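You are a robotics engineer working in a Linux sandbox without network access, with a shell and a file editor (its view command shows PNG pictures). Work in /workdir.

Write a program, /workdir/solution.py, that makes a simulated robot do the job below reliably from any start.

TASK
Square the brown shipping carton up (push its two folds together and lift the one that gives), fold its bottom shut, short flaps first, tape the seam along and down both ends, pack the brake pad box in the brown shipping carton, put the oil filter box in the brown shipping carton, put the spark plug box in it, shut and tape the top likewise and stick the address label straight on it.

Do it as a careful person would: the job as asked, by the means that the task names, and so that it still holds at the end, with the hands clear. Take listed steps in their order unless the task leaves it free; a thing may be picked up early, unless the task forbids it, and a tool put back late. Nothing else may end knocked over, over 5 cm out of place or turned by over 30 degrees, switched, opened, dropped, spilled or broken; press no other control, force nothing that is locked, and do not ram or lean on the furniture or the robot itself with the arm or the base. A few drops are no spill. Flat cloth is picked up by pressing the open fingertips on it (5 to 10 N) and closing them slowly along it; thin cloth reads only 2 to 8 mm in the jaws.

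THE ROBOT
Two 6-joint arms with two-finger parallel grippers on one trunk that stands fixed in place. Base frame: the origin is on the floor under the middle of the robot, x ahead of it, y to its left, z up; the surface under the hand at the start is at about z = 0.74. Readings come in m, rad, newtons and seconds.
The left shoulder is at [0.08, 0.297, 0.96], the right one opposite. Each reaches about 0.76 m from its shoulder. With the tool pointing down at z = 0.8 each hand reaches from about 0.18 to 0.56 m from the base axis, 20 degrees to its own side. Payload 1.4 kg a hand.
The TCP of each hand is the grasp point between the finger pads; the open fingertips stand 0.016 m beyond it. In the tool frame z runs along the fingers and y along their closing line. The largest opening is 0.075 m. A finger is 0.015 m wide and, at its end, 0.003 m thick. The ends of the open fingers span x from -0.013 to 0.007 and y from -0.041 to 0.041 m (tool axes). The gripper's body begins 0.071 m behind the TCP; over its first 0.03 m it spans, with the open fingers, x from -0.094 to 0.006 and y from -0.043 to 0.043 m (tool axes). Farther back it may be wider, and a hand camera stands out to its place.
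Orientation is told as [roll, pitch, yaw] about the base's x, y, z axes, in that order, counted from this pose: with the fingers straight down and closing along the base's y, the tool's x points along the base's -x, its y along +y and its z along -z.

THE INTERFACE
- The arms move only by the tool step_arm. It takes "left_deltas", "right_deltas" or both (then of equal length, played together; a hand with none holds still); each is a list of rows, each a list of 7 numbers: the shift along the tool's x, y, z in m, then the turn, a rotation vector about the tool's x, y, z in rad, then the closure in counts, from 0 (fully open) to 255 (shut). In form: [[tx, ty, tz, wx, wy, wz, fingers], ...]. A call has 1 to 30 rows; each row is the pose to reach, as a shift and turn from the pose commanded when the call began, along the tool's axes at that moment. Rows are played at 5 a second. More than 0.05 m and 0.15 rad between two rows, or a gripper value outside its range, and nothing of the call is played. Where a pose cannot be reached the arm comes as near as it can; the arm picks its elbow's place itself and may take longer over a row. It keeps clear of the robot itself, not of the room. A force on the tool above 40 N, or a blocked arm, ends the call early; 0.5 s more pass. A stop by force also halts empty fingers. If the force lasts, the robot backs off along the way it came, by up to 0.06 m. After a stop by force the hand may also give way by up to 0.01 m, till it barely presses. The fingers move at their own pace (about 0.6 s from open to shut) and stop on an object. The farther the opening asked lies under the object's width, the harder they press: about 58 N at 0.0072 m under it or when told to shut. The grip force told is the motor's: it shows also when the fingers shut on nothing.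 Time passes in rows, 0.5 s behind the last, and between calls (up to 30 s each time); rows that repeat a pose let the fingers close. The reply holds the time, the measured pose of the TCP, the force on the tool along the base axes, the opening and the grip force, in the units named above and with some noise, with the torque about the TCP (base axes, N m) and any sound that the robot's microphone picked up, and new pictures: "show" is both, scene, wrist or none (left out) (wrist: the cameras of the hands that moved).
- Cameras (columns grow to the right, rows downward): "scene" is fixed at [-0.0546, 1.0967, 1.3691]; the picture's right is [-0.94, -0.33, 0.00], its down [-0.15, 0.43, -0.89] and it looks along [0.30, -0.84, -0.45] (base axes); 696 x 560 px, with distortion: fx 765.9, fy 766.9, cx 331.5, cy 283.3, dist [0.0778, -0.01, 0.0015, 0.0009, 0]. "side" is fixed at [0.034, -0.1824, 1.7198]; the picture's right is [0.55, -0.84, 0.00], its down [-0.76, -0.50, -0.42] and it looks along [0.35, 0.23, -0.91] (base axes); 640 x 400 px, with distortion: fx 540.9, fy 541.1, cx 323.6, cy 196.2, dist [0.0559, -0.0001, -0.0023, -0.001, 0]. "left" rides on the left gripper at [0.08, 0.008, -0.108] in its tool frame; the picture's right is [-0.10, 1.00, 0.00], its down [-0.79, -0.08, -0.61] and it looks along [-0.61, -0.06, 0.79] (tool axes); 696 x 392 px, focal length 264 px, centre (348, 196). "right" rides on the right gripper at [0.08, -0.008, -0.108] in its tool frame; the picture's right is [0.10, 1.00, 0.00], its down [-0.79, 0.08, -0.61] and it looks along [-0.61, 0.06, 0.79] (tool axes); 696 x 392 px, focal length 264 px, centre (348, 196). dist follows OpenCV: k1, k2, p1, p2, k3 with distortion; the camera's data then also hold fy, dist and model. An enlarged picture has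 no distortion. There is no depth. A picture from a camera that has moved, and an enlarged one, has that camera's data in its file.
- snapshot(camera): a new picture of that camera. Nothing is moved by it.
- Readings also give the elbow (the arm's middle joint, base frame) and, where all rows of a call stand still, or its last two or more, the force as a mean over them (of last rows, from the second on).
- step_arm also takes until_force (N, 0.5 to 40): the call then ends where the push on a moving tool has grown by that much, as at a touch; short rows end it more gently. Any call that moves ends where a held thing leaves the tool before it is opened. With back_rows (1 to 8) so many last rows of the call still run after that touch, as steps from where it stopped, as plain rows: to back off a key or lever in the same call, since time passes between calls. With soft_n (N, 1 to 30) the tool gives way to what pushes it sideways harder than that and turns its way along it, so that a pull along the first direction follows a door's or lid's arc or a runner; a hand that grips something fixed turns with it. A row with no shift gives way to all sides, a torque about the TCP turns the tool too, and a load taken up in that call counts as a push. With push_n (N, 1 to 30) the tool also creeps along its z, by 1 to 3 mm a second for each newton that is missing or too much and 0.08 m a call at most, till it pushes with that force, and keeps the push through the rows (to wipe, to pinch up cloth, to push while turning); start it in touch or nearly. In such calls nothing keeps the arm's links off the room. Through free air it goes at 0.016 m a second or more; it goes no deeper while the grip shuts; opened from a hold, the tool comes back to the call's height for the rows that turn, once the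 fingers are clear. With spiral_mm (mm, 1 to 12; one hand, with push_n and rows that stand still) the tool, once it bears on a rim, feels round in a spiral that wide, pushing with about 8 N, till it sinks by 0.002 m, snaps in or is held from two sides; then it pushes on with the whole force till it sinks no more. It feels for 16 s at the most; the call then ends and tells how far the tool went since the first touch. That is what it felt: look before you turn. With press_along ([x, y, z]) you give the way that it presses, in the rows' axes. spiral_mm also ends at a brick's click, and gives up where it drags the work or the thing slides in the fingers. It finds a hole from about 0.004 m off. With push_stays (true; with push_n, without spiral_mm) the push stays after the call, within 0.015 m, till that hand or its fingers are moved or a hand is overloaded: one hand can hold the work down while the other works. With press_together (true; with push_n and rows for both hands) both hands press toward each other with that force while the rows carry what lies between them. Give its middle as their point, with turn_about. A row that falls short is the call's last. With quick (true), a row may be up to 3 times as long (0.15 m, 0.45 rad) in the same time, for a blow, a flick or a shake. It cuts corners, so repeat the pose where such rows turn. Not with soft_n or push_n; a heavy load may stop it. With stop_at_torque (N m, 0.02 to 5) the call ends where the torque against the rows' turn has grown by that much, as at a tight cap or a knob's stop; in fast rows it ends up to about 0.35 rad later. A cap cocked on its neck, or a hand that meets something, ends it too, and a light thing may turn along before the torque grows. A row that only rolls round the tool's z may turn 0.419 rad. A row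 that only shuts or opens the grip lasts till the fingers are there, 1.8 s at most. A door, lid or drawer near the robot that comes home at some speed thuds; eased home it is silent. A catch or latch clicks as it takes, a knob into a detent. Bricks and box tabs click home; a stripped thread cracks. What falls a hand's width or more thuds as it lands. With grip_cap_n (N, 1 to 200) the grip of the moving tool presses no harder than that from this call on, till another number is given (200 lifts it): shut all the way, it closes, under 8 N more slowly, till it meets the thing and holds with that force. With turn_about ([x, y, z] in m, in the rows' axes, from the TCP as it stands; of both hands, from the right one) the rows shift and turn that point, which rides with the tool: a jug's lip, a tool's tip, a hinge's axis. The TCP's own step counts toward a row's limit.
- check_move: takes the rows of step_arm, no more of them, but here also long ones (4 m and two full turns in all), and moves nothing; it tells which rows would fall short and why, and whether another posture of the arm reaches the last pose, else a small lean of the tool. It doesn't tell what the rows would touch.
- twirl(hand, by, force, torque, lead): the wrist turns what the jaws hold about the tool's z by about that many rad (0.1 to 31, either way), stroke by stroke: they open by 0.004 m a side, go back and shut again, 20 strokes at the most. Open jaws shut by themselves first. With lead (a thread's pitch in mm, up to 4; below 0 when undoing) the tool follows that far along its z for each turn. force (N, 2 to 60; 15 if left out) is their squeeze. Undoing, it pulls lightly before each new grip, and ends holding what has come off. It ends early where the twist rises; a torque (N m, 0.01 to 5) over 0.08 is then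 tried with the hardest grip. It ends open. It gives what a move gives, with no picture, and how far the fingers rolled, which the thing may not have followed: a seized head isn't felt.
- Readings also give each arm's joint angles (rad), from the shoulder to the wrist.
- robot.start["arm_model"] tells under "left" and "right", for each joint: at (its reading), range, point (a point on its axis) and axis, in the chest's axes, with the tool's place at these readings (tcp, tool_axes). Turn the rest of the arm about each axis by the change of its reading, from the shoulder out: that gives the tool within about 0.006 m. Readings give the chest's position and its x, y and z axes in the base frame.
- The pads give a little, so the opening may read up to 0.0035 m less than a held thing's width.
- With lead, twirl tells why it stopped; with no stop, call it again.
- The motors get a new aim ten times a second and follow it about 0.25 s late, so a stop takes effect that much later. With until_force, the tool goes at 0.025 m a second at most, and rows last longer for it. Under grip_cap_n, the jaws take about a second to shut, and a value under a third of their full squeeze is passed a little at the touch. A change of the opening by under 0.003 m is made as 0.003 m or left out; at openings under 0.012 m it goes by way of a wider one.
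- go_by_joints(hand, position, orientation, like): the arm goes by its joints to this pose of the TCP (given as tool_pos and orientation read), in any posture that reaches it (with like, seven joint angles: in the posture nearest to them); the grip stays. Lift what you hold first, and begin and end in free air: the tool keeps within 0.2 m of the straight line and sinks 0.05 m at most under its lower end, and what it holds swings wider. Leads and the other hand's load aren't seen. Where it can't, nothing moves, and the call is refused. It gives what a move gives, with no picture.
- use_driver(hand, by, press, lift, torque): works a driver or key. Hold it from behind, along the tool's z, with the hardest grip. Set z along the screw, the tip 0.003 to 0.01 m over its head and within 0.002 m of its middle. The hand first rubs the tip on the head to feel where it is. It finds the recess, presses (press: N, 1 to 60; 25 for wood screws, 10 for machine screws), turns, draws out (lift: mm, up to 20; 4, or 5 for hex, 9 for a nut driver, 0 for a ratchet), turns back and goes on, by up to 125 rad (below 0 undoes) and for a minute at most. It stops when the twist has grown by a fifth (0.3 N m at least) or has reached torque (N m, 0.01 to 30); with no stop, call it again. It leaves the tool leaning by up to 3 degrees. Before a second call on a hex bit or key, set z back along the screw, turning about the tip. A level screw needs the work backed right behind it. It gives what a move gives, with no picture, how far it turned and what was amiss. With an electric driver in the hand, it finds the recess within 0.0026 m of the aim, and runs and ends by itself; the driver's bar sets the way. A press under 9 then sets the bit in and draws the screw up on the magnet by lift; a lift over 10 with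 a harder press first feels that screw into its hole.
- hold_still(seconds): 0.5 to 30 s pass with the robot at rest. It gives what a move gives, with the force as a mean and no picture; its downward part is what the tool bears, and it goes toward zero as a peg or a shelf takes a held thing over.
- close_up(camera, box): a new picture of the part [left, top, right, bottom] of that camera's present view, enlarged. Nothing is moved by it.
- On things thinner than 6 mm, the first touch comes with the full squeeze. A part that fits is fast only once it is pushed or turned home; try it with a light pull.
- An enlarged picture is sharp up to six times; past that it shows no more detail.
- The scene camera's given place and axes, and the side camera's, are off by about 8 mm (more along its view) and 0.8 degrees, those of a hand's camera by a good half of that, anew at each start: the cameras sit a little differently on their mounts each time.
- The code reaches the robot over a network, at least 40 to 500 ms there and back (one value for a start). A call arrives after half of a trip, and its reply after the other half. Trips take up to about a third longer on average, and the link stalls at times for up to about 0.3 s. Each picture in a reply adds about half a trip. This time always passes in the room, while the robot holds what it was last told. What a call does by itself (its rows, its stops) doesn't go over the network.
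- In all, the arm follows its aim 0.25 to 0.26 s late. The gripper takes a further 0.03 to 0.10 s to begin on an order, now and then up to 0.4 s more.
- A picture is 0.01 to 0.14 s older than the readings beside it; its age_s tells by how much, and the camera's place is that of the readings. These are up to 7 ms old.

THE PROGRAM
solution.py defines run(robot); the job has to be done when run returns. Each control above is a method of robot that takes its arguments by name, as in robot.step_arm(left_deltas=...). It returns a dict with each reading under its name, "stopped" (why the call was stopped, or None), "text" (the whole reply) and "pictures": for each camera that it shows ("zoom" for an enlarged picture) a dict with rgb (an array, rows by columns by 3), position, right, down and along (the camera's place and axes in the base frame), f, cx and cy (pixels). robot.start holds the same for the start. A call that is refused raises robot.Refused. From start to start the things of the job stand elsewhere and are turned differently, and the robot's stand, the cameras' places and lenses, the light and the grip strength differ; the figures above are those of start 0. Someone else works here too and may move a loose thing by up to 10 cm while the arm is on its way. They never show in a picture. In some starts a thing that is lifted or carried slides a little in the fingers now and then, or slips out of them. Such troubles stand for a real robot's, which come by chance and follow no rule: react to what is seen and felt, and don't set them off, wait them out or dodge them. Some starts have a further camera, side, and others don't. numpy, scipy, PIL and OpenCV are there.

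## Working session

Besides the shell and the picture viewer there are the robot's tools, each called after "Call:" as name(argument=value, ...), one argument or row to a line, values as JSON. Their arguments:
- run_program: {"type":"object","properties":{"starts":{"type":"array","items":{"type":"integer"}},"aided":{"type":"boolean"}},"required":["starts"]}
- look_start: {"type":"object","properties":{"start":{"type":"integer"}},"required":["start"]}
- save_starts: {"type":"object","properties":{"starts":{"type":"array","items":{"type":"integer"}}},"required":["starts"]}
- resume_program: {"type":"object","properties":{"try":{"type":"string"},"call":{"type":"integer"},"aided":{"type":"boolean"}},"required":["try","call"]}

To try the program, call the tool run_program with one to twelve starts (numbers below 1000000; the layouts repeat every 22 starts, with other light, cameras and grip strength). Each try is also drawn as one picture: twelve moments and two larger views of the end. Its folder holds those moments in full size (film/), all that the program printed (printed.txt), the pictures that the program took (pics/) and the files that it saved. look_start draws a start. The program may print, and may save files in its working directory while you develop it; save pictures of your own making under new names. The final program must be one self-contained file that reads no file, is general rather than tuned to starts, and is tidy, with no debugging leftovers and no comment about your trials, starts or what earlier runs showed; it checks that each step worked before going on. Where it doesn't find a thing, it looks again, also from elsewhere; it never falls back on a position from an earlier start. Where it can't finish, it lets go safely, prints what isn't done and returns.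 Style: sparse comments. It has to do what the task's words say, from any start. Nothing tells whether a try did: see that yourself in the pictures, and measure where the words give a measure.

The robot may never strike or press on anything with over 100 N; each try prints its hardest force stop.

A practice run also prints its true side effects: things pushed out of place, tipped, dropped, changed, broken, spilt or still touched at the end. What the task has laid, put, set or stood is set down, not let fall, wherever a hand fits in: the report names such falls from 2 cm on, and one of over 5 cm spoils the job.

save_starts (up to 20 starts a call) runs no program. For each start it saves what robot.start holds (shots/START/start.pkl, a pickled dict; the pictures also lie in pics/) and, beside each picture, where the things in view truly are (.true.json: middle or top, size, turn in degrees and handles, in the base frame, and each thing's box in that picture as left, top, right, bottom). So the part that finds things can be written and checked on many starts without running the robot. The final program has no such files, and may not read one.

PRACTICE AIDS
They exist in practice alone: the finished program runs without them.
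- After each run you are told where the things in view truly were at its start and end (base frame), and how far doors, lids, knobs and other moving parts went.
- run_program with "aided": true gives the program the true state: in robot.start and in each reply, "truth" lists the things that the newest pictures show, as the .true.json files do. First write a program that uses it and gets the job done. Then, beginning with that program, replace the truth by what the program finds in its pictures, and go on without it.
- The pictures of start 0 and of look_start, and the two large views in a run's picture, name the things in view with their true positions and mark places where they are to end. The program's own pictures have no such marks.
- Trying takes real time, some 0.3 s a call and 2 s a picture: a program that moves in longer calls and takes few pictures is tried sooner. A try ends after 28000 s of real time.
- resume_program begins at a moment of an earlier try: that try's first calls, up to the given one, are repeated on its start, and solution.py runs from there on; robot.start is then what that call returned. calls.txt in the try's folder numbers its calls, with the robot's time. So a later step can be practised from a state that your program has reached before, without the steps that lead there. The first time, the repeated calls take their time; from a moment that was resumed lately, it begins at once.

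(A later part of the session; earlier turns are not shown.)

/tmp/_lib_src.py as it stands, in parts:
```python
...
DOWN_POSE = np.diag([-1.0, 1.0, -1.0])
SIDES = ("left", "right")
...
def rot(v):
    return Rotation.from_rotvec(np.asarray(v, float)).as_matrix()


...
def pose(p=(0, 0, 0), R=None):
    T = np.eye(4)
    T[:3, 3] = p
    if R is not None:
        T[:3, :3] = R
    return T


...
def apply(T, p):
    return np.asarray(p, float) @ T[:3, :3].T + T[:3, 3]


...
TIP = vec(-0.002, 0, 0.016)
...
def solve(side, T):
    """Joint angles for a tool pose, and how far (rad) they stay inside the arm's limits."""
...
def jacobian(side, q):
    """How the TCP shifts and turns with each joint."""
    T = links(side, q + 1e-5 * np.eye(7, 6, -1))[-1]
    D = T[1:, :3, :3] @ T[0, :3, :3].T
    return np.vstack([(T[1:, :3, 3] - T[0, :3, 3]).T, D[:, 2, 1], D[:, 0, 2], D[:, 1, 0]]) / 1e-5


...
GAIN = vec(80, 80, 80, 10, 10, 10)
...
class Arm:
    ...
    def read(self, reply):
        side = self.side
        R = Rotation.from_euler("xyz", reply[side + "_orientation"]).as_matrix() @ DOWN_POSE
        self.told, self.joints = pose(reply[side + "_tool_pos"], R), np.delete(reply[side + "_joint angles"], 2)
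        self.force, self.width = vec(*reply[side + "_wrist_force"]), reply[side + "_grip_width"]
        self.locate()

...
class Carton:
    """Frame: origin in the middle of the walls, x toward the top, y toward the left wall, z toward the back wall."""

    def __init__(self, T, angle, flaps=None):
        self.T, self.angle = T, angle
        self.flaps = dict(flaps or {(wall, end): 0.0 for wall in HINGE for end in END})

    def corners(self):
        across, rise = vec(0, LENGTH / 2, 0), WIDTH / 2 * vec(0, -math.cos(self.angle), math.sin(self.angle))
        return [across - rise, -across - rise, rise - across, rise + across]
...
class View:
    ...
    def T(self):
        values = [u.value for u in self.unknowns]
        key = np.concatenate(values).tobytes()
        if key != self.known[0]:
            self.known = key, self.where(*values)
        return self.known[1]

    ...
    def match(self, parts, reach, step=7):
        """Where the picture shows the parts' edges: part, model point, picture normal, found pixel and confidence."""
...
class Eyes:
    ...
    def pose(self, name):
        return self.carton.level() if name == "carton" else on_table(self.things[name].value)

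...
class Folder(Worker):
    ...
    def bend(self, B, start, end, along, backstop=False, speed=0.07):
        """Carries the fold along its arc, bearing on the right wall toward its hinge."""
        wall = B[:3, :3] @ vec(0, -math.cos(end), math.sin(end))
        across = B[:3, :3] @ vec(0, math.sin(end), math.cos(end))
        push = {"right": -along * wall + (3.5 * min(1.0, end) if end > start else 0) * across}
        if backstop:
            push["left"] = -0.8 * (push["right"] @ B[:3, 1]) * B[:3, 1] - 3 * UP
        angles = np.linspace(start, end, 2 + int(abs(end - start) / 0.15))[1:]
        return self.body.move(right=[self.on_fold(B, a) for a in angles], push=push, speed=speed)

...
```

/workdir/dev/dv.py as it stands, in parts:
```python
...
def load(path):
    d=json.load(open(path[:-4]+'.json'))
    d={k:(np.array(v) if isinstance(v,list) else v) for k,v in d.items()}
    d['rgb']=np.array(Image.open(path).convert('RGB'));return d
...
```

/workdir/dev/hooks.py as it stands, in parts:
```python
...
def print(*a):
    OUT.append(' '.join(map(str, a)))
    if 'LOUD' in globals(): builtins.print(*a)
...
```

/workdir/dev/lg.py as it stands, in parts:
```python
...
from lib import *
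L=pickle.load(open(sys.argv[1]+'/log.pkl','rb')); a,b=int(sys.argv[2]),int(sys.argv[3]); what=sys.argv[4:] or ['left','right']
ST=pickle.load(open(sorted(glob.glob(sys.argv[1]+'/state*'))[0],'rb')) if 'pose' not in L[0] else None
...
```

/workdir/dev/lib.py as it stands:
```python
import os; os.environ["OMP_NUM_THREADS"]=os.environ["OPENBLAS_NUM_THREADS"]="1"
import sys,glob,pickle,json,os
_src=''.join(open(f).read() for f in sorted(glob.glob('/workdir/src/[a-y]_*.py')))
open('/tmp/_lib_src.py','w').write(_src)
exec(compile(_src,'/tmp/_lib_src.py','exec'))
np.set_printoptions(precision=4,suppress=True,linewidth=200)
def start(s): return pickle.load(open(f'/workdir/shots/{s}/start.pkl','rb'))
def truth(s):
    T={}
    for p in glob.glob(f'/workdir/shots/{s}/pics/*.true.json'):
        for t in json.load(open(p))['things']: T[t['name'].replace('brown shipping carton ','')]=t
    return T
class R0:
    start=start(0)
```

```bash
cd /workdir/dev; python3 lg.py ../runs/055_start6 163 165 left right | cut -c1-200; python3 lg.py ../runs/055_start6 200 210 right carton | cut -c1-150;  python3 lg.py ../runs/055_start6 224 233 right carton | cut -c1-150; python3 lg.py ../runs/055_start6 248 258 right carton | cut -c1-150; grep -n "flaws\|spot" ../runs/055_start6/out.txt
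```

```text
163 step t=214.1 n=2 | l tip=[0.476 0.091 0.755] e=[-4  1 -3] F=[-1  0  2] w=0.0 g=39.3 | r tip=[ 0.472 -0.3    0.757] e=[-4  2 -1] F=[1 1 2] w=0.0 g=43.0 
164 step t=216.1 n=7 | l tip=[0.477 0.09  0.744] e=[-3  0 16] F=[2 0 2] w=0.0 g=39.5 | r tip=[ 0.474 -0.3    0.757] e=[-2  3 -1] F=[-1  1  0] w=0.0 g=42.9 stopped in row 7 (left hand): the force on th
165 step t=218.2 n=7 | l tip=[0.477 0.09  0.744] e=[0 0 0] F=[2 0 1] w=0.0 g=39.3 | r tip=[ 0.479 -0.302  0.742] e=[ 2  1 14] F=[0 0 4] w=0.0 g=43.2 
200 step t=252.7 n=7 | r tip=[ 0.477 -0.291  0.762] e=[ 4 -3  4] F=[0 0 0] w=0.0 g=42.9 | brown shi [0.484, -0.014, 0.742] y-92.0 t0  stopped in row 7
201 step t=254.7 n=7 | r tip=[ 0.481 -0.293  0.742] e=[ 8 -4 14] F=[1 0 2] w=0.0 g=43.4 | brown shi [0.484, -0.014, 0.742] y-92.0 t0  
202 step t=256.9 n=8 | r tip=[ 0.482 -0.268  0.755] e=[ 7 -5 10] F=[ 5 -1 -3] w=0.0 g=43.1 | brown shi [0.484, -0.014, 0.742] y-92.0 t0  
203 step t=258.0 n=2 | r tip=[ 0.482 -0.27   0.755] e=[ 8 -3 10] F=[ 2  0 -2] w=0.0 g=42.9 | brown shi [0.484, -0.014, 0.742] y-92.0 t0  
204 step t=259.1 n=2 | r tip=[ 0.48  -0.271  0.755] e=[ 6 -3  9] F=[ 1  2 -1] w=0.0 g=43.2 | brown shi [0.484, -0.014, 0.742] y-92.0 t0  
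205 step t=260.1 n=2 | r tip=[ 0.476 -0.268  0.754] e=[ 2 -1  8] F=[1 1 3] w=0.0 g=44.2 | brown shi [0.485, -0.014, 0.742] y-93.0 t0  
206 step t=261.2 n=2 | r tip=[ 0.477 -0.266  0.749] e=[4 2 3] F=[-5  1  4] w=0.0 g=42.6 | brown shi [0.484, -0.013, 0.745] y-92.0 t2  
207 step t=262.2 n=2 | r tip=[ 0.478 -0.268  0.748] e=[4 0 3] F=[-1  1  5] w=0.0 g=42.9 | brown shi [0.484, -0.013, 0.745] y-92.0 t2  
208 step t=263.4 n=2 | r tip=[ 0.477 -0.267  0.748] e=[4 0 2] F=[ 2 -2  6] w=0.0 g=43.0 | brown shi [0.484, -0.013, 0.745] y-92.0 t2  
209 step t=264.4 n=2 | r tip=[ 0.475 -0.249  0.75 ] e=[ 1 11  4] F=[ 1 -3  2] w=0.0 g=43.4 | brown shi [0.485, 0.001, 0.745] y-93.0 t2  
210 step t=265.5 n=2 | r tip=[ 0.461 -0.212  0.76 ] e=[-12  46   2] F=[ 2  0 -2] w=0.0 g=42.8 | brown shi [0.479, -0.025, 0.742] y-90.0 t0  
224 step t=280.1 n=7 | r tip=[ 0.476 -0.3    0.758] e=[-2 -1  0] F=[0 0 0] w=0.0 g=42.7 | brown shi [0.479, -0.025, 0.742] y-90.0 t0  stopped in row 7
225 step t=282.2 n=7 | r tip=[ 0.481 -0.301  0.742] e=[ 3 -1 14] F=[-2  0  5] w=0.0 g=43.0 | brown shi [0.479, -0.025, 0.742] y-90.0 t0  
226 step t=284.6 n=9 | r tip=[ 0.48  -0.279  0.753] e=[ 2 -4  5] F=[ 5 -3 -3] w=0.0 g=43.0 | brown shi [0.479, -0.023, 0.742] y-90.0 t0  
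227 step t=285.7 n=2 | r tip=[ 0.48  -0.281  0.754] e=[ 3 -2  5] F=[-2  1 -2] w=0.0 g=42.5 | brown shi [0.479, -0.023, 0.742] y-90.0 t0  
228 step t=286.7 n=2 | r tip=[ 0.48  -0.281  0.754] e=[ 3 -2  6] F=[-2  1  0] w=0.0 g=42.8 | brown shi [0.479, -0.023, 0.742] y-90.0 t0  
229 step t=287.8 n=2 | r tip=[ 0.48  -0.281  0.754] e=[ 2 -2  5] F=[-2  0  2] w=0.0 g=42.8 | brown shi [0.479, -0.023, 0.742] y-90.0 t0  
230 step t=288.8 n=2 | r tip=[ 0.481 -0.278  0.752] e=[3 1 4] F=[ 0 -2  2] w=0.0 g=43.1 | brown shi [0.479, -0.023, 0.742] y-90.0 t0  
231 step t=289.9 n=2 | r tip=[ 0.48  -0.279  0.75 ] e=[2 1 1] F=[ 1 -1  2] w=0.0 g=43.2 | brown shi [0.48, -0.023, 0.744] y-91.0 t1  
232 step t=290.9 n=2 | r tip=[ 0.468 -0.276  0.748] e=[-9  3  0] F=[ 0 -1  2] w=0.0 g=43.4 | brown shi [0.486, -0.021, 0.745] y-95.0 t2  
233 step t=291.9 n=2 | r tip=[ 0.457 -0.23   0.754] e=[-19  40   6] F=[2 0 0] w=0.0 g=43.3 | brown shi [0.484, -0.032, 0.745] y-92.0 t2  
248 step t=307.8 n=7 | r tip=[ 0.468 -0.304  0.76 ] e=[-4  3  2] F=[-1  0 -1] w=0.0 g=43.2 | brown shi [0.483, -0.033, 0.742] y-92.0 t0  stopped in ro
249 step t=309.9 n=7 | r tip=[ 0.471 -0.306  0.742] e=[-1  2 14] F=[-2  0  4] w=0.0 g=42.6 | brown shi [0.483, -0.033, 0.742] y-92.0 t0  
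250 step t=312.1 n=8 | r tip=[ 0.471 -0.281  0.75 ] e=[-2  0  6] F=[ 5 -3 -3] w=0.0 g=43.2 | brown shi [0.485, -0.026, 0.742] y-93.0 t0  
251 step t=313.2 n=2 | r tip=[ 0.471 -0.284  0.75 ] e=[-2  2  5] F=[ 0  1 -2] w=0.0 g=43.3 | brown shi [0.485, -0.026, 0.742] y-93.0 t0  
252 step t=314.3 n=2 | r tip=[ 0.473 -0.289  0.749] e=[ 0 -3  5] F=[2 0 0] w=0.0 g=43.1 | brown shi [0.485, -0.026, 0.742] y-93.0 t0  
253 step t=315.3 n=2 | r tip=[ 0.476 -0.288  0.749] e=[ 3 -2  5] F=[2 0 1] w=0.0 g=42.4 | brown shi [0.485, -0.026, 0.742] y-93.0 t0  
254 step t=316.3 n=2 | r tip=[ 0.474 -0.288  0.747] e=[ 1 -2  2] F=[1 0 1] w=0.0 g=43.2 | brown shi [0.485, -0.026, 0.742] y-93.0 t0  
255 step t=317.4 n=2 | r tip=[ 0.471 -0.287  0.751] e=[-1 -1  7] F=[-3  1 -1] w=0.0 g=42.8 | brown shi [0.485, -0.026, 0.742] y-93.0 t0  
256 step t=318.4 n=2 | r tip=[ 0.476 -0.288  0.751] e=[ 3 -2  7] F=[0 0 0] w=0.0 g=43.6 | brown shi [0.485, -0.026, 0.742] y-93.0 t0  
257 step t=319.4 n=2 | r tip=[ 0.475 -0.274  0.752] e=[2 4 8] F=[ 2 -7 -1] w=0.0 g=43.2 | brown shi [0.486, -0.019, 0.742] y-93.0 t0  
258 step t=320.8 n=3 | r tip=[ 0.466 -0.226  0.779] e=[-7 49 17] F=[ 0  0 -2] w=0.0 g=43.0 | brown shi [0.48, -0.049, 0.742] y-89.0 t0  
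9:flaws left [ -3   5 -10 -56  -1 -21   0   0   1   2  -8  17  17]
10:flaws right [ -2   5   1 -16   8 -84   0   0   0   1 -14  17  19]
11:spot turn [0.46 0.02] 0 [1.  1.  0.9 0.7 0.9]
12:spot squa [ 0.48 -0.02] 0 [1.  0.8 1.  1.  0.9 1. ]
13:spot tapi [ 0.48 -0.12] 45 [1.  1.  1.  0.7 1.  1.  0.9 1.  0.7 1.  1.  0.8]
14:spot stat [ 0.48 -0.58] 45 [1.  1.  0.9]
```

View /workdir/runs/055_start6/film.png

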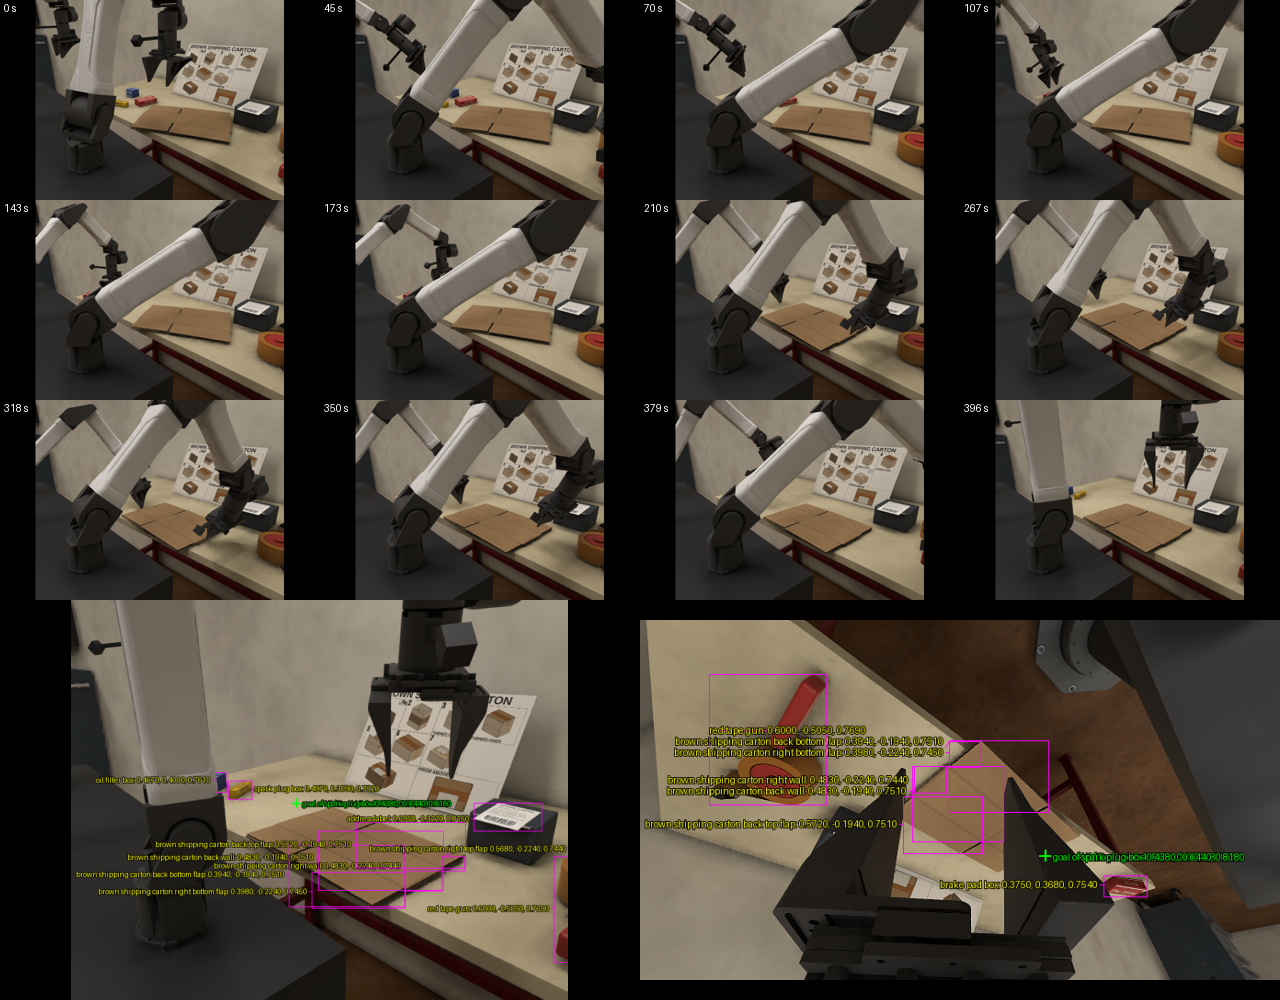

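```bash
cd /workdir/dev; cat > q1.py <<'E'
import sys,re,glob
from lib import *
for d in sorted(glob.glob('../runs/05[2-9]_start*')+glob.glob('../runs/06*_start*')):
    if len(sys.argv)>1 and not any(a in d for a in sys.argv[1:]): continue
    try: out=open(d+'/out.txt').read().split('\n'); L={l['n']:l for l in pickle.load(open(d+'/log.pkl','rb'))}
    except Exception: continue
    rows=[]
    for o in out:
        m=re.match(r'#(\d+) open f=(\d+) aim=(\S+) angle=(\S+) reach=(\S+)',o)
        if m:
            n=int(m[1]); l=L[n]; T={t['name'].replace('brown shipping carton ',''):t for t in l['r']['truth']}
            th=next((T[k]['now'] for k in('left wall','right wall') if k in T),None)
            if not rows or n>rows[-1][-1][0]+2: rows.append([])
            rows[-1].append((n,int(m[2]),th,apply(l['pose']['right'],TIP)[2],float(m[4])))
    for r in rows:
        n=r[0][0]; z0=min(apply(L[k]['pose']['right'],TIP)[2] for k in range(n-9,n) if k in L)
        print(d[8:],n,'h=%.1f,%.1f'%(1000*(apply(L[n-1]['pose']['right'],TIP)[2]-z0),1000*(r[0][3]-z0)),' '.join(f'{f}:{th}/{a:.0f}' for _,f,th,_,a in r[:9]))
E
python3 q1.py
```

```text
Traceback (most recent call last):
  File "/workdir/dev/q1.py", line 14, in <module>
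    rows[-1].append((n,int(m[2]),th,apply(l['pose']['right'],TIP)[2],float(m[4])))
                                          ~^^^^^^^^
KeyError: 'pose'
```

```bash
cd /workdir/dev; sed -i "s/    rows=\[\]/    rows=[]\n    for l in L.values():\n        if 'pose' not in l and 'right_tool_pos' in l['r']: l['pose']={'right':tool('right',np.delete(l['r']['right_joint angles'],2))}/" q1.py; python3 q1.py
```

```text
Traceback (most recent call last):
  File "/workdir/dev/q1.py", line 18, in <module>
    n=r[0][0]; z0=min(apply(L[k]['pose']['right'],TIP)[2] for k in range(n-9,n) if k in L)
                  ~~~^^^^^^^^^^^^^^^^^^^^^^^^^^^^^^^^^^^^^^^^^^^^^^^^^^^^^^^^^^^^^^^^^^^^^
  File "/workdir/dev/q1.py", line 18, in <genexpr>
    n=r[0][0]; z0=min(apply(L[k]['pose']['right'],TIP)[2] for k in range(n-9,n) if k in L)
                            ~~~~^^^^^^^^
KeyError: 'pose'
```

```bash
cd /workdir/dev; sed -i "s/if k in L)/if k in L and 'pose' in L[k])/" q1.py; python3 q1.py
```

```text
052_start14 126 h=5.3,15.9 8:2.0/6 12:2.0/20
052_start14 147 h=5.1,16.7 8:2.0/7 12:2.0/22
052_start14 166 h=7.5,17.8 8:2.0/6 12:2.0/20
052_start14 186 h=3.5,13.7 8:2.0/6
052_start14 205 h=10.0,20.4 8:2.0/7
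052_start9 148 h=4.6,8.0 8:2.0/3 12:2.0/6 15:8.4/10 18:14.6/17 14:23.4/26 12:35.2/38 12:48.5/51 12:62.0/64
053_start13 161 h=5.1,8.9 8:2.0/4 12:2.0/7 15:7.5/12 18:15.1/18 14:23.8/26 12:35.3/38 12:49.2/51 12:64.7/66
053_start14 165 h=4.4,6.9 8:2.0/3 12:2.0/5 15:6.8/9 18:10.5/12 14:15.3/17 12:22.3/24 12:32.6/35 12:43.6/45 12:56.8/58
053_start16 213 h=4.8,8.7 8:2.0/4 12:2.0/6 15:2.1/10 18:12.0/14 14:18.8/22 12:28.9/32 12:41.9/44 12:56.4/58
053_start2 141 h=4.5,7.9 8:2.0/4 12:2.1/7 15:9.7/12 18:14.9/17 14:23.0/25 12:33.3/36 12:44.5/47 12:59.0/61
053_start9 141 h=5.5,9.7 8:2.0/4 12:2.0/8 15:2.0/13 12:2.0/20 12:10.9/28 12:36.6/39 12:48.3/51 12:61.9/64
055_start14 167 h=3.7,5.6 8:2.0/2 12:2.0/4 15:4.7/6 18:7.5/9 22:11.5/13 18:17.3/19 14:25.4/28 12:35.6/38 12:47.7/49
055_start16 190 h=3.8,7.1 8:2.0/3 12:2.6/5 15:6.8/8 18:11.0/12 14:15.9/18 12:24.1/26 12:34.1/36 12:45.5/47 12:59.1/61
055_start2 143 h=3.5,7.1 8:2.0/3 12:2.0/6 15:8.0/10 18:11.9/14 14:17.5/20 12:26.1/29 12:36.8/40 12:48.9/51 12:62.6/65
055_start20 166 h=3.5,5.3 8:2.0/2 12:2.0/4 15:2.0/6 18:2.0/8 22:12.0/13 18:17.9/19 14:25.9/29 12:37.0/40 12:48.6/52
055_start5 168 h=3.7,9.7 8:2.0/4 12:2.0/8 15:2.0/13 12:2.0/19 12:3.9/26 12:32.0/34 12:42.6/45 12:55.2/57
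055_start6 172 h=3.7,5.4 8:2.0/2 12:2.0/3 15:2.0/3 18:2.6/3 22:2.8/3 26:2.8/3 26:2.8/3 26:2.8/3 26:2.8/3
055_start6 209 h=5.9,7.5 8:2.0/4 12:2.0/11
055_start6 233 h=5.6,12.3 8:2.0/6
055_start6 257 h=9.2,10.3 8:2.0/5 12:2.0/22
055_start6 282 h=11.6,17.9 8:2.0/8
```

```bash
cd /workdir/dev; cat lib.py | head -20; cat > q2.py <<'E'
import sys
from lib import *
L=pickle.load(open(sys.argv[1]+'/log.pkl','rb')); a,b=int(sys.argv[2]),int(sys.argv[3]); s=sys.argv[4]
cmd=None
for l in L:
    r=l['r']
    if s+'_tool_pos' not in r: continue
    told=pose(r[s+'_tool_pos'],Rotation.from_euler("xyz", r[s+"_orientation"]).as_matrix()@DOWN_POSE)
    if l['name']=='go_by_joints' and l['kw']['hand']==s: cmd=pose(l['kw']['position'],Rotation.from_euler("xyz", l['kw']["orientation"]).as_matrix()@DOWN_POSE)
    elif s+'_deltas' in l['kw'] and cmd is not None:
        d=l['kw'][s+'_deltas'][-1]; cmd=told if r['stopped'] else cmd@pose(d[:3],rot(d[3:6]))
    if a<=l['n']<=b:
        q=np.delete(r[s+'_joint angles'],2)
        print(l['n'],'cmd-q',np.degrees(solve(s,cmd)[0]-solve(s,told)[0]).round(2),'aim-q',np.degrees(solve(s,l['aim'][s])[0]-solve(s,l['pose'][s])[0]).round(2),'q',np.degrees(q).round(1), np.round(1000*(apply(l['pose'][s],TIP)-apply(l['aim'][s],TIP)),1))
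E
python3 q2.py ../runs/055_start6 199 209 right;python3 q2.py ../runs/055_start6 225 232 right; python3 q2.py ../runs/055_start6 249 256 right; python3 q2.py ../runs/055_start5 160 168 right
```

```text
import os; os.environ["OMP_NUM_THREADS"]=os.environ["OPENBLAS_NUM_THREADS"]="1"
import sys,glob,pickle,json,os
_src=''.join(open(f).read() for f in sorted(glob.glob('/workdir/src/[a-y]_*.py')))
open('/tmp/_lib_src.py','w').write(_src)
exec(compile(_src,'/tmp/_lib_src.py','exec'))
np.set_printoptions(precision=4,suppress=True,linewidth=200)
def start(s): return pickle.load(open(f'/workdir/shots/{s}/start.pkl','rb'))
def truth(s):
    T={}
    for p in glob.glob(f'/workdir/shots/{s}/pics/*.true.json'):
        for t in json.load(open(p))['things']: T[t['name'].replace('brown shipping carton ','')]=t
    return T
class R0:
    start=start(0)
199 cmd-q [-0.28  1.98  1.13 -2.6  -1.9  -0.02] aim-q [-0.09  0.85 -0.12  0.1  -1.31 -0.55] q [-11.1  42.7  98.7  26.6  61.7   3.4] [ 2.3 -3.1  3.6]
200 cmd-q [-0.32  2.02  1.08 -2.   -1.94 -0.05] aim-q [-0.09  0.91 -0.12  0.55 -1.32 -0.55] q [-11.1  42.6  98.7  26.1  61.7   3.4] [ 4.3 -3.5  4.1]
201 cmd-q [-0.2   3.33  1.58 -3.   -1.98 -0.04] aim-q [-0.04  2.2   0.26 -0.34 -1.33 -0.5 ] q [-11.2  45.6  98.9  22.2  61.7   3.3] [ 8.7 -4.8 14. ]
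202 cmd-q [ 0.16  0.23  1.88 -3.2  -0.93  1.07] aim-q [-0.    1.37  0.81 -0.71 -1.48  0.58] q [-7.7 43.1 99.9 22.4 62.6  6.2] [ 7.8 -5.5  9.7]
203 cmd-q [-0.63  0.73  0.67 -1.32 -1.57 -0.97] aim-q [-0.36  1.48  0.51 -0.16 -1.7  -0.31] q [-8.  43.1 99.9 22.4 62.7  6.3] [ 8.1 -3.1  9.5]
204 cmd-q [-0.72  2.16  1.27 -1.93 -2.94 -0.84] aim-q [-0.18  1.36  0.51 -0.43 -1.41  0.09] q [-8.2 43.2 99.9 22.7 62.4  5.9] [ 6.6 -3.6  8.9]
205 cmd-q [-0.64  3.55  1.21 -2.36 -3.03 -0.75] aim-q [ 0.1   1.24 -0.07 -0.38 -0.02  0.08] q [ -8.5  43.3 100.5  22.7  61.    5.9] [ 2.5 -1.2  8. ]
206 cmd-q [-0.1   3.68  0.13 -2.61 -2.71 -0.72] aim-q [-0.19  0.03  0.73 -0.36  0.38  0.19] q [-8.2 44.5 99.7 22.7 60.6  5.8] [3.6 1.8 3.2]
207 cmd-q [-0.18  3.69  1.31 -2.95  0.45 -0.74] aim-q [-0.07  0.03  0.73 -0.25 -0.02  0.19] q [-8.3 44.5 99.7 22.6 61.   5.8] [ 4.2 -0.2  2.6]
208 cmd-q [-0.15  3.6   1.97 -2.99  0.81 -0.64] aim-q [0.04 0.02 0.45 0.16 0.32 0.19] q [ -8.4  44.5 100.   22.2  60.7   5.8] [ 3.9 -0.1  2.2]
209 cmd-q [ 1.51  3.06  2.22 -2.63 -5.19  1.53] aim-q [-1.09 -0.01  0.57 -0.4   1.36 -0.37] q [ -6.2  44.4 100.3  22.   59.4   7.5] [ 1.3 11.7  4. ]
225 cmd-q [-0.55  5.34  1.46 -3.7  -2.77 -0.76] aim-q [ 0.17  2.16 -0.29 -0.81  0.27  0.46] q [-12.7  47.6  95.2  26.9  59.5  -1.5] [ 3.1 -1.4 13.9]
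226 cmd-q [-0.05  1.61  1.99 -3.38 -2.42  0.19] aim-q [ 0.31  0.78  0.23 -0.54 -0.66  0.36] q [-9.5 45.1 96.8 26.5 61.   2.4] [ 2.3 -4.7  5. ]
227 cmd-q [-0.79  2.51  0.53 -2.06 -2.9  -1.16] aim-q [-0.08  0.84  0.26 -0.49 -0.79  0.12] q [-9.8 45.2 96.3 27.1 61.   1.9] [ 2.7 -2.2  5.4]
228 cmd-q [-0.89  3.39  0.79 -2.52 -3.65 -1.04] aim-q [-0.08  0.85  0.26 -0.49 -0.68  0.23] q [-9.8 45.2 96.3 27.1 60.9  1.8] [ 2.7 -1.9  5.5]
229 cmd-q [-0.8   4.23  1.16 -3.14 -3.83 -1.03] aim-q [ 0.15  0.73  0.26 -0.47 -0.16  0.23] q [-10.   45.3  96.3  27.1  60.4   1.8] [ 2.5 -2.1  5.5]
230 cmd-q [-0.03  4.8   1.27 -2.97 -3.85 -0.99] aim-q [-0.2   0.44  0.27  0.04  0.    0.28] q [-9.7 45.6 96.3 26.6 60.2  1.7] [3.5 0.7 3.8]
231 cmd-q [-0.27  4.76  1.41 -2.84 -3.77  0.39] aim-q [-0.09  0.14  0.1   0.23  0.12 -0.01] q [-9.8 45.9 96.5 26.4 60.1  2. ] [2.1 0.6 1.5]
232 cmd-q [-0.35  4.46  1.47 -1.73 -3.62 -0.08] aim-q [-0.09 -0.15 -0.01 -2.18  0.27 -0.42] q [-9.8 46.2 96.6 28.9 60.   2.4] [-9.5  3.3 -0.6]
249 cmd-q [-0.49  6.56  1.08 -3.67 -3.65 -1.59] aim-q [-0.16  1.98  0.17 -2.43  0.11  0.12] q [-13.7  46.6  97.3  26.7  59.8  -0.2] [-1.   1.6 13.8]
250 cmd-q [-0.12  2.8   1.86 -3.81 -3.16 -0.07] aim-q [-0.24  0.59  1.04 -2.71 -0.68  0.49] q [-10.   44.6  98.5  26.3  61.3   3.5] [-1.9 -0.2  6. ]
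251 cmd-q [-0.87  3.59  0.22 -2.05 -3.77 -2.01] aim-q [-0.53  0.62  0.67 -2.1  -0.83 -0.28] q [-10.4  44.7  98.5  26.3  61.3   3.5] [-2.  2.  5.]
252 cmd-q [-0.74  4.28  1.24 -3.43 -4.53 -1.44] aim-q [ 0.05  0.63  0.65 -1.53 -0.83  0.53] q [-11.   44.7  98.5  25.7  61.3   2.7] [ 0.4 -3.1  4.8]
253 cmd-q [-0.75  4.97  1.69 -3.96 -4.68 -0.11] aim-q [ 0.05  0.62  0.43 -0.51 -0.61 -0.39] q [-11.   44.7  98.7  24.7  61.1   3.6] [ 3.1 -2.4  4.8]
254 cmd-q [-0.72  5.1   1.54 -3.72 -4.56 -0.78] aim-q [ 0.05  0.61 -0.36  0.46 -0.61 -0.4 ] q [-11.   44.7  99.5  23.7  61.1   3.6] [ 1.5 -2.1  2.1]
255 cmd-q [-0.78  5.15  0.66 -2.64 -4.68 -1.22] aim-q [ 0.05  0.52  1.32 -3.06 -0.59 -0.39] q [-11.   44.8  97.8  27.3  61.1   3.6] [-1.5 -1.5  6.9]
256 cmd-q [-0.76  5.16  1.69 -3.94 -4.64 -1.6 ] aim-q [ 0.06  0.63  0.93 -1.31 -0.55 -0.27] q [-11.   44.7  98.2  25.5  61.    3.5] [ 3.3 -2.4  6.6]
162 cmd-q [-0.55  0.58  0.71 -0.96 -0.73 -0.47] aim-q [-0.03 -0.66 -0.1  -0.29  0.38  0.1 ] q [  9.1  28.4 128.7   2.3  66.8  14. ] [-4.6  0.6 -3.7]
163 cmd-q [-0.61  0.6   0.74 -0.92 -0.68 -0.41] aim-q [-0.15 -0.54 -0.1  -0.29  0.38  0.1 ] q [  9.2  28.3 128.7   2.3  66.8  14. ] [-4.5  1.3 -3.1]
164 cmd-q [0. 0. 0. 0. 0. 0.] aim-q [-0.03  2.55  0.43 -3.53  0.9   0.1 ] q [  9.1  31.1 128.7  -0.9  66.3  14. ] [-1.9  2.4 14.5]
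165 cmd-q [ 0.31  0.89 -0.7  -0.89 -0.04  0.82] aim-q [ 0.09 -0.06 -0.43 -0.28 -0.68  0.28] q [ 13.2  30.3 128.9  -1.9  69.3  18.1] [-3.6 -3.5 -3.1]
166 cmd-q [-0.58  0.17 -0.23  0.65 -1.17 -0.75] aim-q [-0.37 -0.07 -0.32  0.09 -0.99 -0.21] q [ 12.8  30.2 128.9  -1.9  69.3  17.7] [-2.3 -0.9 -2.7]
167 cmd-q [-0.39 -0.85 -0.92  0.65 -1.06 -0.31] aim-q [ 0.19 -0.08 -0.19 -0.05  0.16  0.19] q [ 12.2  30.2 128.8  -1.8  68.2  17.3] [-1.6 -1.1 -1. ]
168 cmd-q [ 1.86 -0.08 -0.81 -2.04 -5.18  2.19] aim-q [0.13 0.09 0.54 0.41 1.81 0.04] q [ 13.6  30.2 127.9  -2.9  66.6  18.8] [4.2 5.2 5.3]
```

```bash
cd /workdir/dev; sed -i "s/    if a<=l\['n'\]<=b:/    if r.get('stopped'): cmd=told\n    if a<=l['n']<=b:/" q2.py; python3 q2.py ../runs/055_start6 199 208 right | cut -c1-110;python3 q2.py ../runs/055_start6 249 256 right| cut -c1-110; python3 - <<'E'
import pickle
L=pickle.load(open('../runs/055_start6/log.pkl','rb'))
for l in L:
    if l['n'] in(200,): print(l['r']['text'])
E
```

```text
199 cmd-q [ 0.12  0.61  0.8  -1.12 -0.36  0.71] aim-q [-0.09  0.85 -0.12  0.1  -1.31 -0.55] q [-11.1  42.7  98
200 cmd-q [0. 0. 0. 0. 0. 0.] aim-q [-0.09  0.91 -0.12  0.55 -1.32 -0.55] q [-11.1  42.6  98.7  26.1  61.7   3
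201 cmd-q [-0.02  1.14  0.72 -1.   -0.07 -0.14] aim-q [-0.04  2.2   0.26 -0.34 -1.33 -0.5 ] q [-11.2  45.6  98
202 cmd-q [ 0.46 -1.62  0.67 -1.02  1.07  0.93] aim-q [-0.    1.37  0.81 -0.71 -1.48  0.58] q [-7.7 43.1 99.9 
203 cmd-q [-0.32 -1.15 -0.52  0.8   0.41 -1.05] aim-q [-0.36  1.48  0.51 -0.16 -1.7  -0.31] q [-8.  43.1 99.9 
204 cmd-q [-0.47  0.19  0.19  0.15 -0.97 -0.91] aim-q [-0.18  1.36  0.51 -0.43 -1.41  0.09] q [-8.2 43.2 99.9 
205 cmd-q [-0.43  1.5   0.23 -0.31 -1.07 -0.81] aim-q [ 0.1   1.24 -0.07 -0.38 -0.02  0.08] q [ -8.5  43.3 100
206 cmd-q [ 0.09  1.7  -0.87 -0.53 -0.74 -0.85] aim-q [-0.19  0.03  0.73 -0.36  0.38  0.19] q [-8.2 44.5 99.7 
207 cmd-q [-0.01  1.65  0.37 -0.9   2.41 -0.85] aim-q [-0.07  0.03  0.73 -0.25 -0.02  0.19] q [-8.3 44.5 99.7 
208 cmd-q [ 0.01  1.53  1.06 -0.95  2.77 -0.74] aim-q [0.04 0.02 0.45 0.16 0.32 0.19] q [ -8.4  44.5 100.   22
249 cmd-q [-0.13  1.34  0.57 -1.06  0.01 -0.34] aim-q [-0.16  1.98  0.17 -2.43  0.11  0.12] q [-13.7  46.6  97
250 cmd-q [ 0.45 -1.7   0.44 -0.63  0.77  1.04] aim-q [-0.24  0.59  1.04 -2.71 -0.68  0.49] q [-10.   44.6  98
251 cmd-q [-0.29 -0.99 -1.11  0.98  0.1  -0.81] aim-q [-0.53  0.62  0.67 -2.1  -0.83 -0.28] q [-10.4  44.7  98
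252 cmd-q [-0.22 -0.48  0.11 -0.44 -0.69 -0.3 ] aim-q [ 0.05  0.63  0.65 -1.53 -0.83  0.53] q [-11.   44.7  98
253 cmd-q [-0.28  0.13  0.67 -0.96 -0.85  0.96] aim-q [ 0.05  0.62  0.43 -0.51 -0.61 -0.39] q [-11.   44.7  98
254 cmd-q [-0.26  0.22  0.57 -0.73 -0.73  0.28] aim-q [ 0.05  0.61 -0.36  0.46 -0.61 -0.4 ] q [-11.   44.7  99
255 cmd-q [-0.28  0.38 -0.42  0.22 -0.88  0.05] aim-q [ 0.05  0.52  1.32 -3.06 -0.59 -0.39] q [-11.   44.8  97
256 cmd-q [-0.28  0.33  0.66 -0.97 -0.82 -0.49] aim-q [ 0.06  0.63  0.93 -1.31 -0.55 -0.27] q [-11.   44.7  98
clock: 252.7
left_tool_pos: [0.4796, 0.1156, 0.7529]
left_orientation: [-0.48, -0.155, 0.092]
left_wrist_force: [1.0, 0.4, 2.9]
left_wrist_torque: [0.08, 0.0, 0.01]
left_grip_width: 0.0
left_gripper_force: 39.4
left_joint angles: [0.241, 0.876, 0.0, 1.587, 0.368, 1.169, 0.358]
left_elbow: [0.2761, 0.2469, 1.1289]
right_tool_pos: [0.4714, -0.2976, 0.7766]
right_orientation: [0.504, -0.19, -0.246]
right_wrist_force: [0.5, -0.3, 0.0]
right_wrist_torque: [0.0, -0.01, 0.01]
right_grip_width: 0.0
right_gripper_force: 42.9
right_joint angles: [-0.194, 0.744, 0.0, 1.723, 0.456, 1.077, 0.059]
right_elbow: [0.255, -0.3381, 1.1542]
left joints allow a turn about the tool's z of: [2.443, -1.745]
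chest position: [0.0001, -0.0001, 0.9599]
chest axes: [[1.0, 0.0, 0.0001], [0.0, 1.0, 0.0], [-0.0001, 0.0, 1.0]]
stopped in row 7 (left hand): the force on the tool changed by as much as was asked; the commanded pose now lies on the row's line, as far along as the tool got
```

```bash
cd /workdir/dev; cat > q3.py <<'E'
import sys
from lib import *
import matplotlib; matplotlib.use('Agg')
E
python3 -c "import matplotlib" 2>&1; cat > q3.py <<'E'
import sys
from lib import *
for d in sys.argv[1:]:
  L=pickle.load(open(f'../runs/{d}/log.pkl','rb'))
  for s in SIDES:
    cmd=None; seg=[]; tag='start'; n0=0
    def flush():
        if len(seg)>=4:
            m=np.degrees(np.median(seg,0))
            print(d,s[0],n0,tag[:50],len(seg),m.round(1), '<<<' if np.abs(m).max()>0.55 else '')
    for l in L:
        r=l['r']
        if s+'_tool_pos' not in r: continue
        told=pose(r[s+'_tool_pos'],Rotation.from_euler("xyz", r[s+"_orientation"]).as_matrix()@DOWN_POSE)
        ev=None
        if l['name']=='go_by_joints':
            ev='joints '+l['kw']['hand']
            if l['kw']['hand']==s: cmd=pose(l['kw']['position'],Rotation.from_euler("xyz", l['kw']["orientation"]).as_matrix()@DOWN_POSE)
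        elif s+'_deltas' in l['kw'] and cmd is not None:
            dd=l['kw'][s+'_deltas'][-1]; cmd=cmd@pose(dd[:3],rot(dd[3:6]))
        if r.get('stopped'): cmd=told; ev=r['stopped'][14:]
        if ev: flush(); seg=[]; tag=ev; n0=l['n']
        if cmd is None: continue
        q=np.delete(r[s+'_joint angles'],2)
        tau=-jacobian(s,q).T@np.r_[r[s+'_wrist_force'],r[s+'_wrist_torque']]
        seg.append(solve(s,cmd)[0]-solve(s,told)[0]-tau/GAIN)
    flush()
E
python3 q3.py 055_start6 055_start14 055_start20
```

```text
Traceback (most recent call last):
  File "<string>", line 1, in <module>
    import matplotlib
ModuleNotFoundError: No module named 'matplotlib'
055_start6 l 2 joints right 38 [-0.3 -0.8 -0.3 -5.5 -0.6  0.1] <<<
055_start6 l 80  6 (left hand): the force on the tool changed by a 30 [-0.1  0.2 -0.4  0.3 -0.3 -0.1] 
055_start6 l 147  5 (right hand): the force on the tool changed by  9 [-0.1 -0.4 -0.7 -0.9 -1.1  0.1] <<<
055_start6 l 164  7 (left hand): the force on the tool changed by a 28 [ 0.   0.1  0.3  1.6 -0.8 -0.2] <<<
055_start6 l 200  7 (left hand): the force on the tool changed by a 16 [-0.3 -0.3 -0.4 -1.4  0.5  0.1] <<<
055_start6 l 224  7 (left hand): the force on the tool changed by a 16 [ 0.1  0.3  0.3  2.9 -0.8 -0.2] <<<
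055_start6 l 248  7 (left hand): the force on the tool changed by a 28 [-0.2  0.  -0.1 -1.1 -0.5  0.4] <<<
055_start6 l 290 joints left 15 [ 0.1 -0.6 -0.4  1.4  0.5 -0.5] <<<
055_start6 r 2 joints right 38 [ 0.  -0.6 -0.2 -1.   0.7  0.2] <<<
055_start6 r 80  6 (left hand): the force on the tool changed by a 30 [-0.  -0.   0.   0.1  0.1  0. ] 
055_start6 r 147  5 (right hand): the force on the tool changed by  9 [-0.1 -0.   0.5 -1.5  0.3  0.1] <<<
055_start6 r 164  7 (left hand): the force on the tool changed by a 28 [ 0.4 -1.3  0.1 -1.9  0.1  0.6] <<<
055_start6 r 200  7 (left hand): the force on the tool changed by a 16 [-0.   0.5 -0.  -1.1 -1.1  0. ] <<<
055_start6 r 224  7 (left hand): the force on the tool changed by a 16 [-0.1  0.5  0.1  0.2 -0.7  0.1] <<<
055_start6 r 248  7 (left hand): the force on the tool changed by a 28 [-0.2  0.1  0.1 -0.7 -0.5  0.1] <<<
055_start6 r 290 joints left 15 [-0.2  0.2  0.  -0.5  0.9 -0.1] <<<
055_start14 l 2 joints right 33 [-0.2 -0.9 -0.4 -4.8 -0.4  0.1] <<<
055_start14 l 75  6 (left hand): the force on the tool changed by a 11 [ 0.1 -0.5 -0.1  0.3 -0.  -0.3] 
055_start14 l 98  4 (left hand): the force on the tool changed by a 13 [-0.2 -0.  -0.3  0.9 -0.5  0.2] <<<
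055_start14 l 123  6 (left hand): the force on the tool changed by a 8 [ 0.2  0.4  0.4 -0.2 -0.1  0.1] 
055_start14 l 143  7 (right hand): the force on the tool changed by  11 [-0.1  0.   0.1 -0.3 -0.7  0.1] <<<
055_start14 l 163  7 (right hand): the force on the tool changed by  142 [-0.1  0.1  0.2  0.2 -0.3  0. ] 
055_start14 l 374 joints left 44 [-0.   0.  -0.1  0.8 -1.1 -0.1] <<<
055_start14 l 453 joints left 42 [ 0.   0.  -0.   1.3 -0.1 -0.2] <<<
055_start14 l 525 joints left 28 [ 0.9  1.1 -1.2  5.8 -1.6 -0.3] <<<
055_start14 r 2 joints right 33 [-0.  -0.4 -0.3 -0.7  0.1  0. ] <<<
055_start14 r 75  6 (left hand): the force on the tool changed by a 11 [-0.   0.1  0.   0.   0.1  0.1] 
055_start14 r 98  4 (left hand): the force on the tool changed by a 13 [-0.  -0.  -0.  -0.2  0.2 -0. ] 
055_start14 r 123  6 (left hand): the force on the tool changed by a 8 [ 0.1 -0.1  0.  -0.   0.5  0. ] 
055_start14 r 143  7 (right hand): the force on the tool changed by  11 [-0.4 -0.5 -0.1  0.8 -0.9  0. ] <<<
055_start14 r 163  7 (right hand): the force on the tool changed by  142 [-0.2 -0.1 -0.1  1.8 -0.1 -0. ] <<<
055_start14 r 374 joints left 44 [-0.1 -0.1  0.  -0.1  1.6 -0.4] <<<
055_start14 r 453 joints left 42 [-0.1  0.2 -0.  -0.1  1.7 -0.3] <<<
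055_start14 r 525 joints left 28 [-0.1  0.2 -0.1 -0.2 -0.3  0.1] 
055_start20 l 2 joints right 31 [-0.4 -0.8 -0.5 -5.2 -0.4  0. ] <<<
055_start20 l 69  6 (left hand): the force on the tool changed by a 13 [0.1 0.8 0.1 3.4 0.3 0.1] <<<
055_start20 l 94  6 (left hand): the force on the tool changed by a 22 [ 0.2  0.4  0.2 -0.   0.5  0. ] 
055_start20 l 141  6 (right hand): the force on the tool changed by  11 [-0.2 -0.5 -0.1 -1.2 -1.   0.1] <<<
055_start20 l 161  7 (right hand): the force on the tool changed by  81 [-0.1  0.1  0.  -0.1  0.5 -0. ] 
055_start20 l 304 joints left 10 [ 0.  -0.  -0.3  1.   0.2  0.1] <<<
055_start20 l 344 joints left 8 [ 0.4 -1.2 -0.6 -8.8 -0.5  0.1] <<<
055_start20 l 371 joints left 19 [-0.1  0.7  0.1  0.5  0.8 -0.2] <<<
055_start20 l 422 joints left 16 [ 0.2  0.2 -1.9  1.4  0.   0.4] <<<
055_start20 r 2 joints right 31 [ 0.1 -0.1  0.2  1.6 -0.   0.2] <<<
055_start20 r 69  6 (left hand): the force on the tool changed by a 13 [-0.1  0.   0.  -0.   0.3  0. ] 
055_start20 r 94  6 (left hand): the force on the tool changed by a 22 [-0.  0. -0.  0.  0.  0.] 
055_start20 r 141  6 (right hand): the force on the tool changed by  11 [-0.1 -0.8 -0.3  0.7  0.1 -0. ] <<<
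055_start20 r 161  7 (right hand): the force on the tool changed by  81 [-0.  -0.3 -0.1  1.7 -0.1  0.1] <<<
055_start20 r 304 joints left 10 [ 0.  -0.2 -0.2  0.5  0.4 -0.1] 
055_start20 r 344 joints left 8 [ 0.4  0.1  0.1 -1.6 -0.4  0.4] <<<
055_start20 r 371 joints left 19 [ 0.2  1.2  0.1  3.7 -0.2  0.2] <<<
055_start20 r 422 joints left 16 [-0.1  0.7  0.   1.9  0.   0.1] <<<
```

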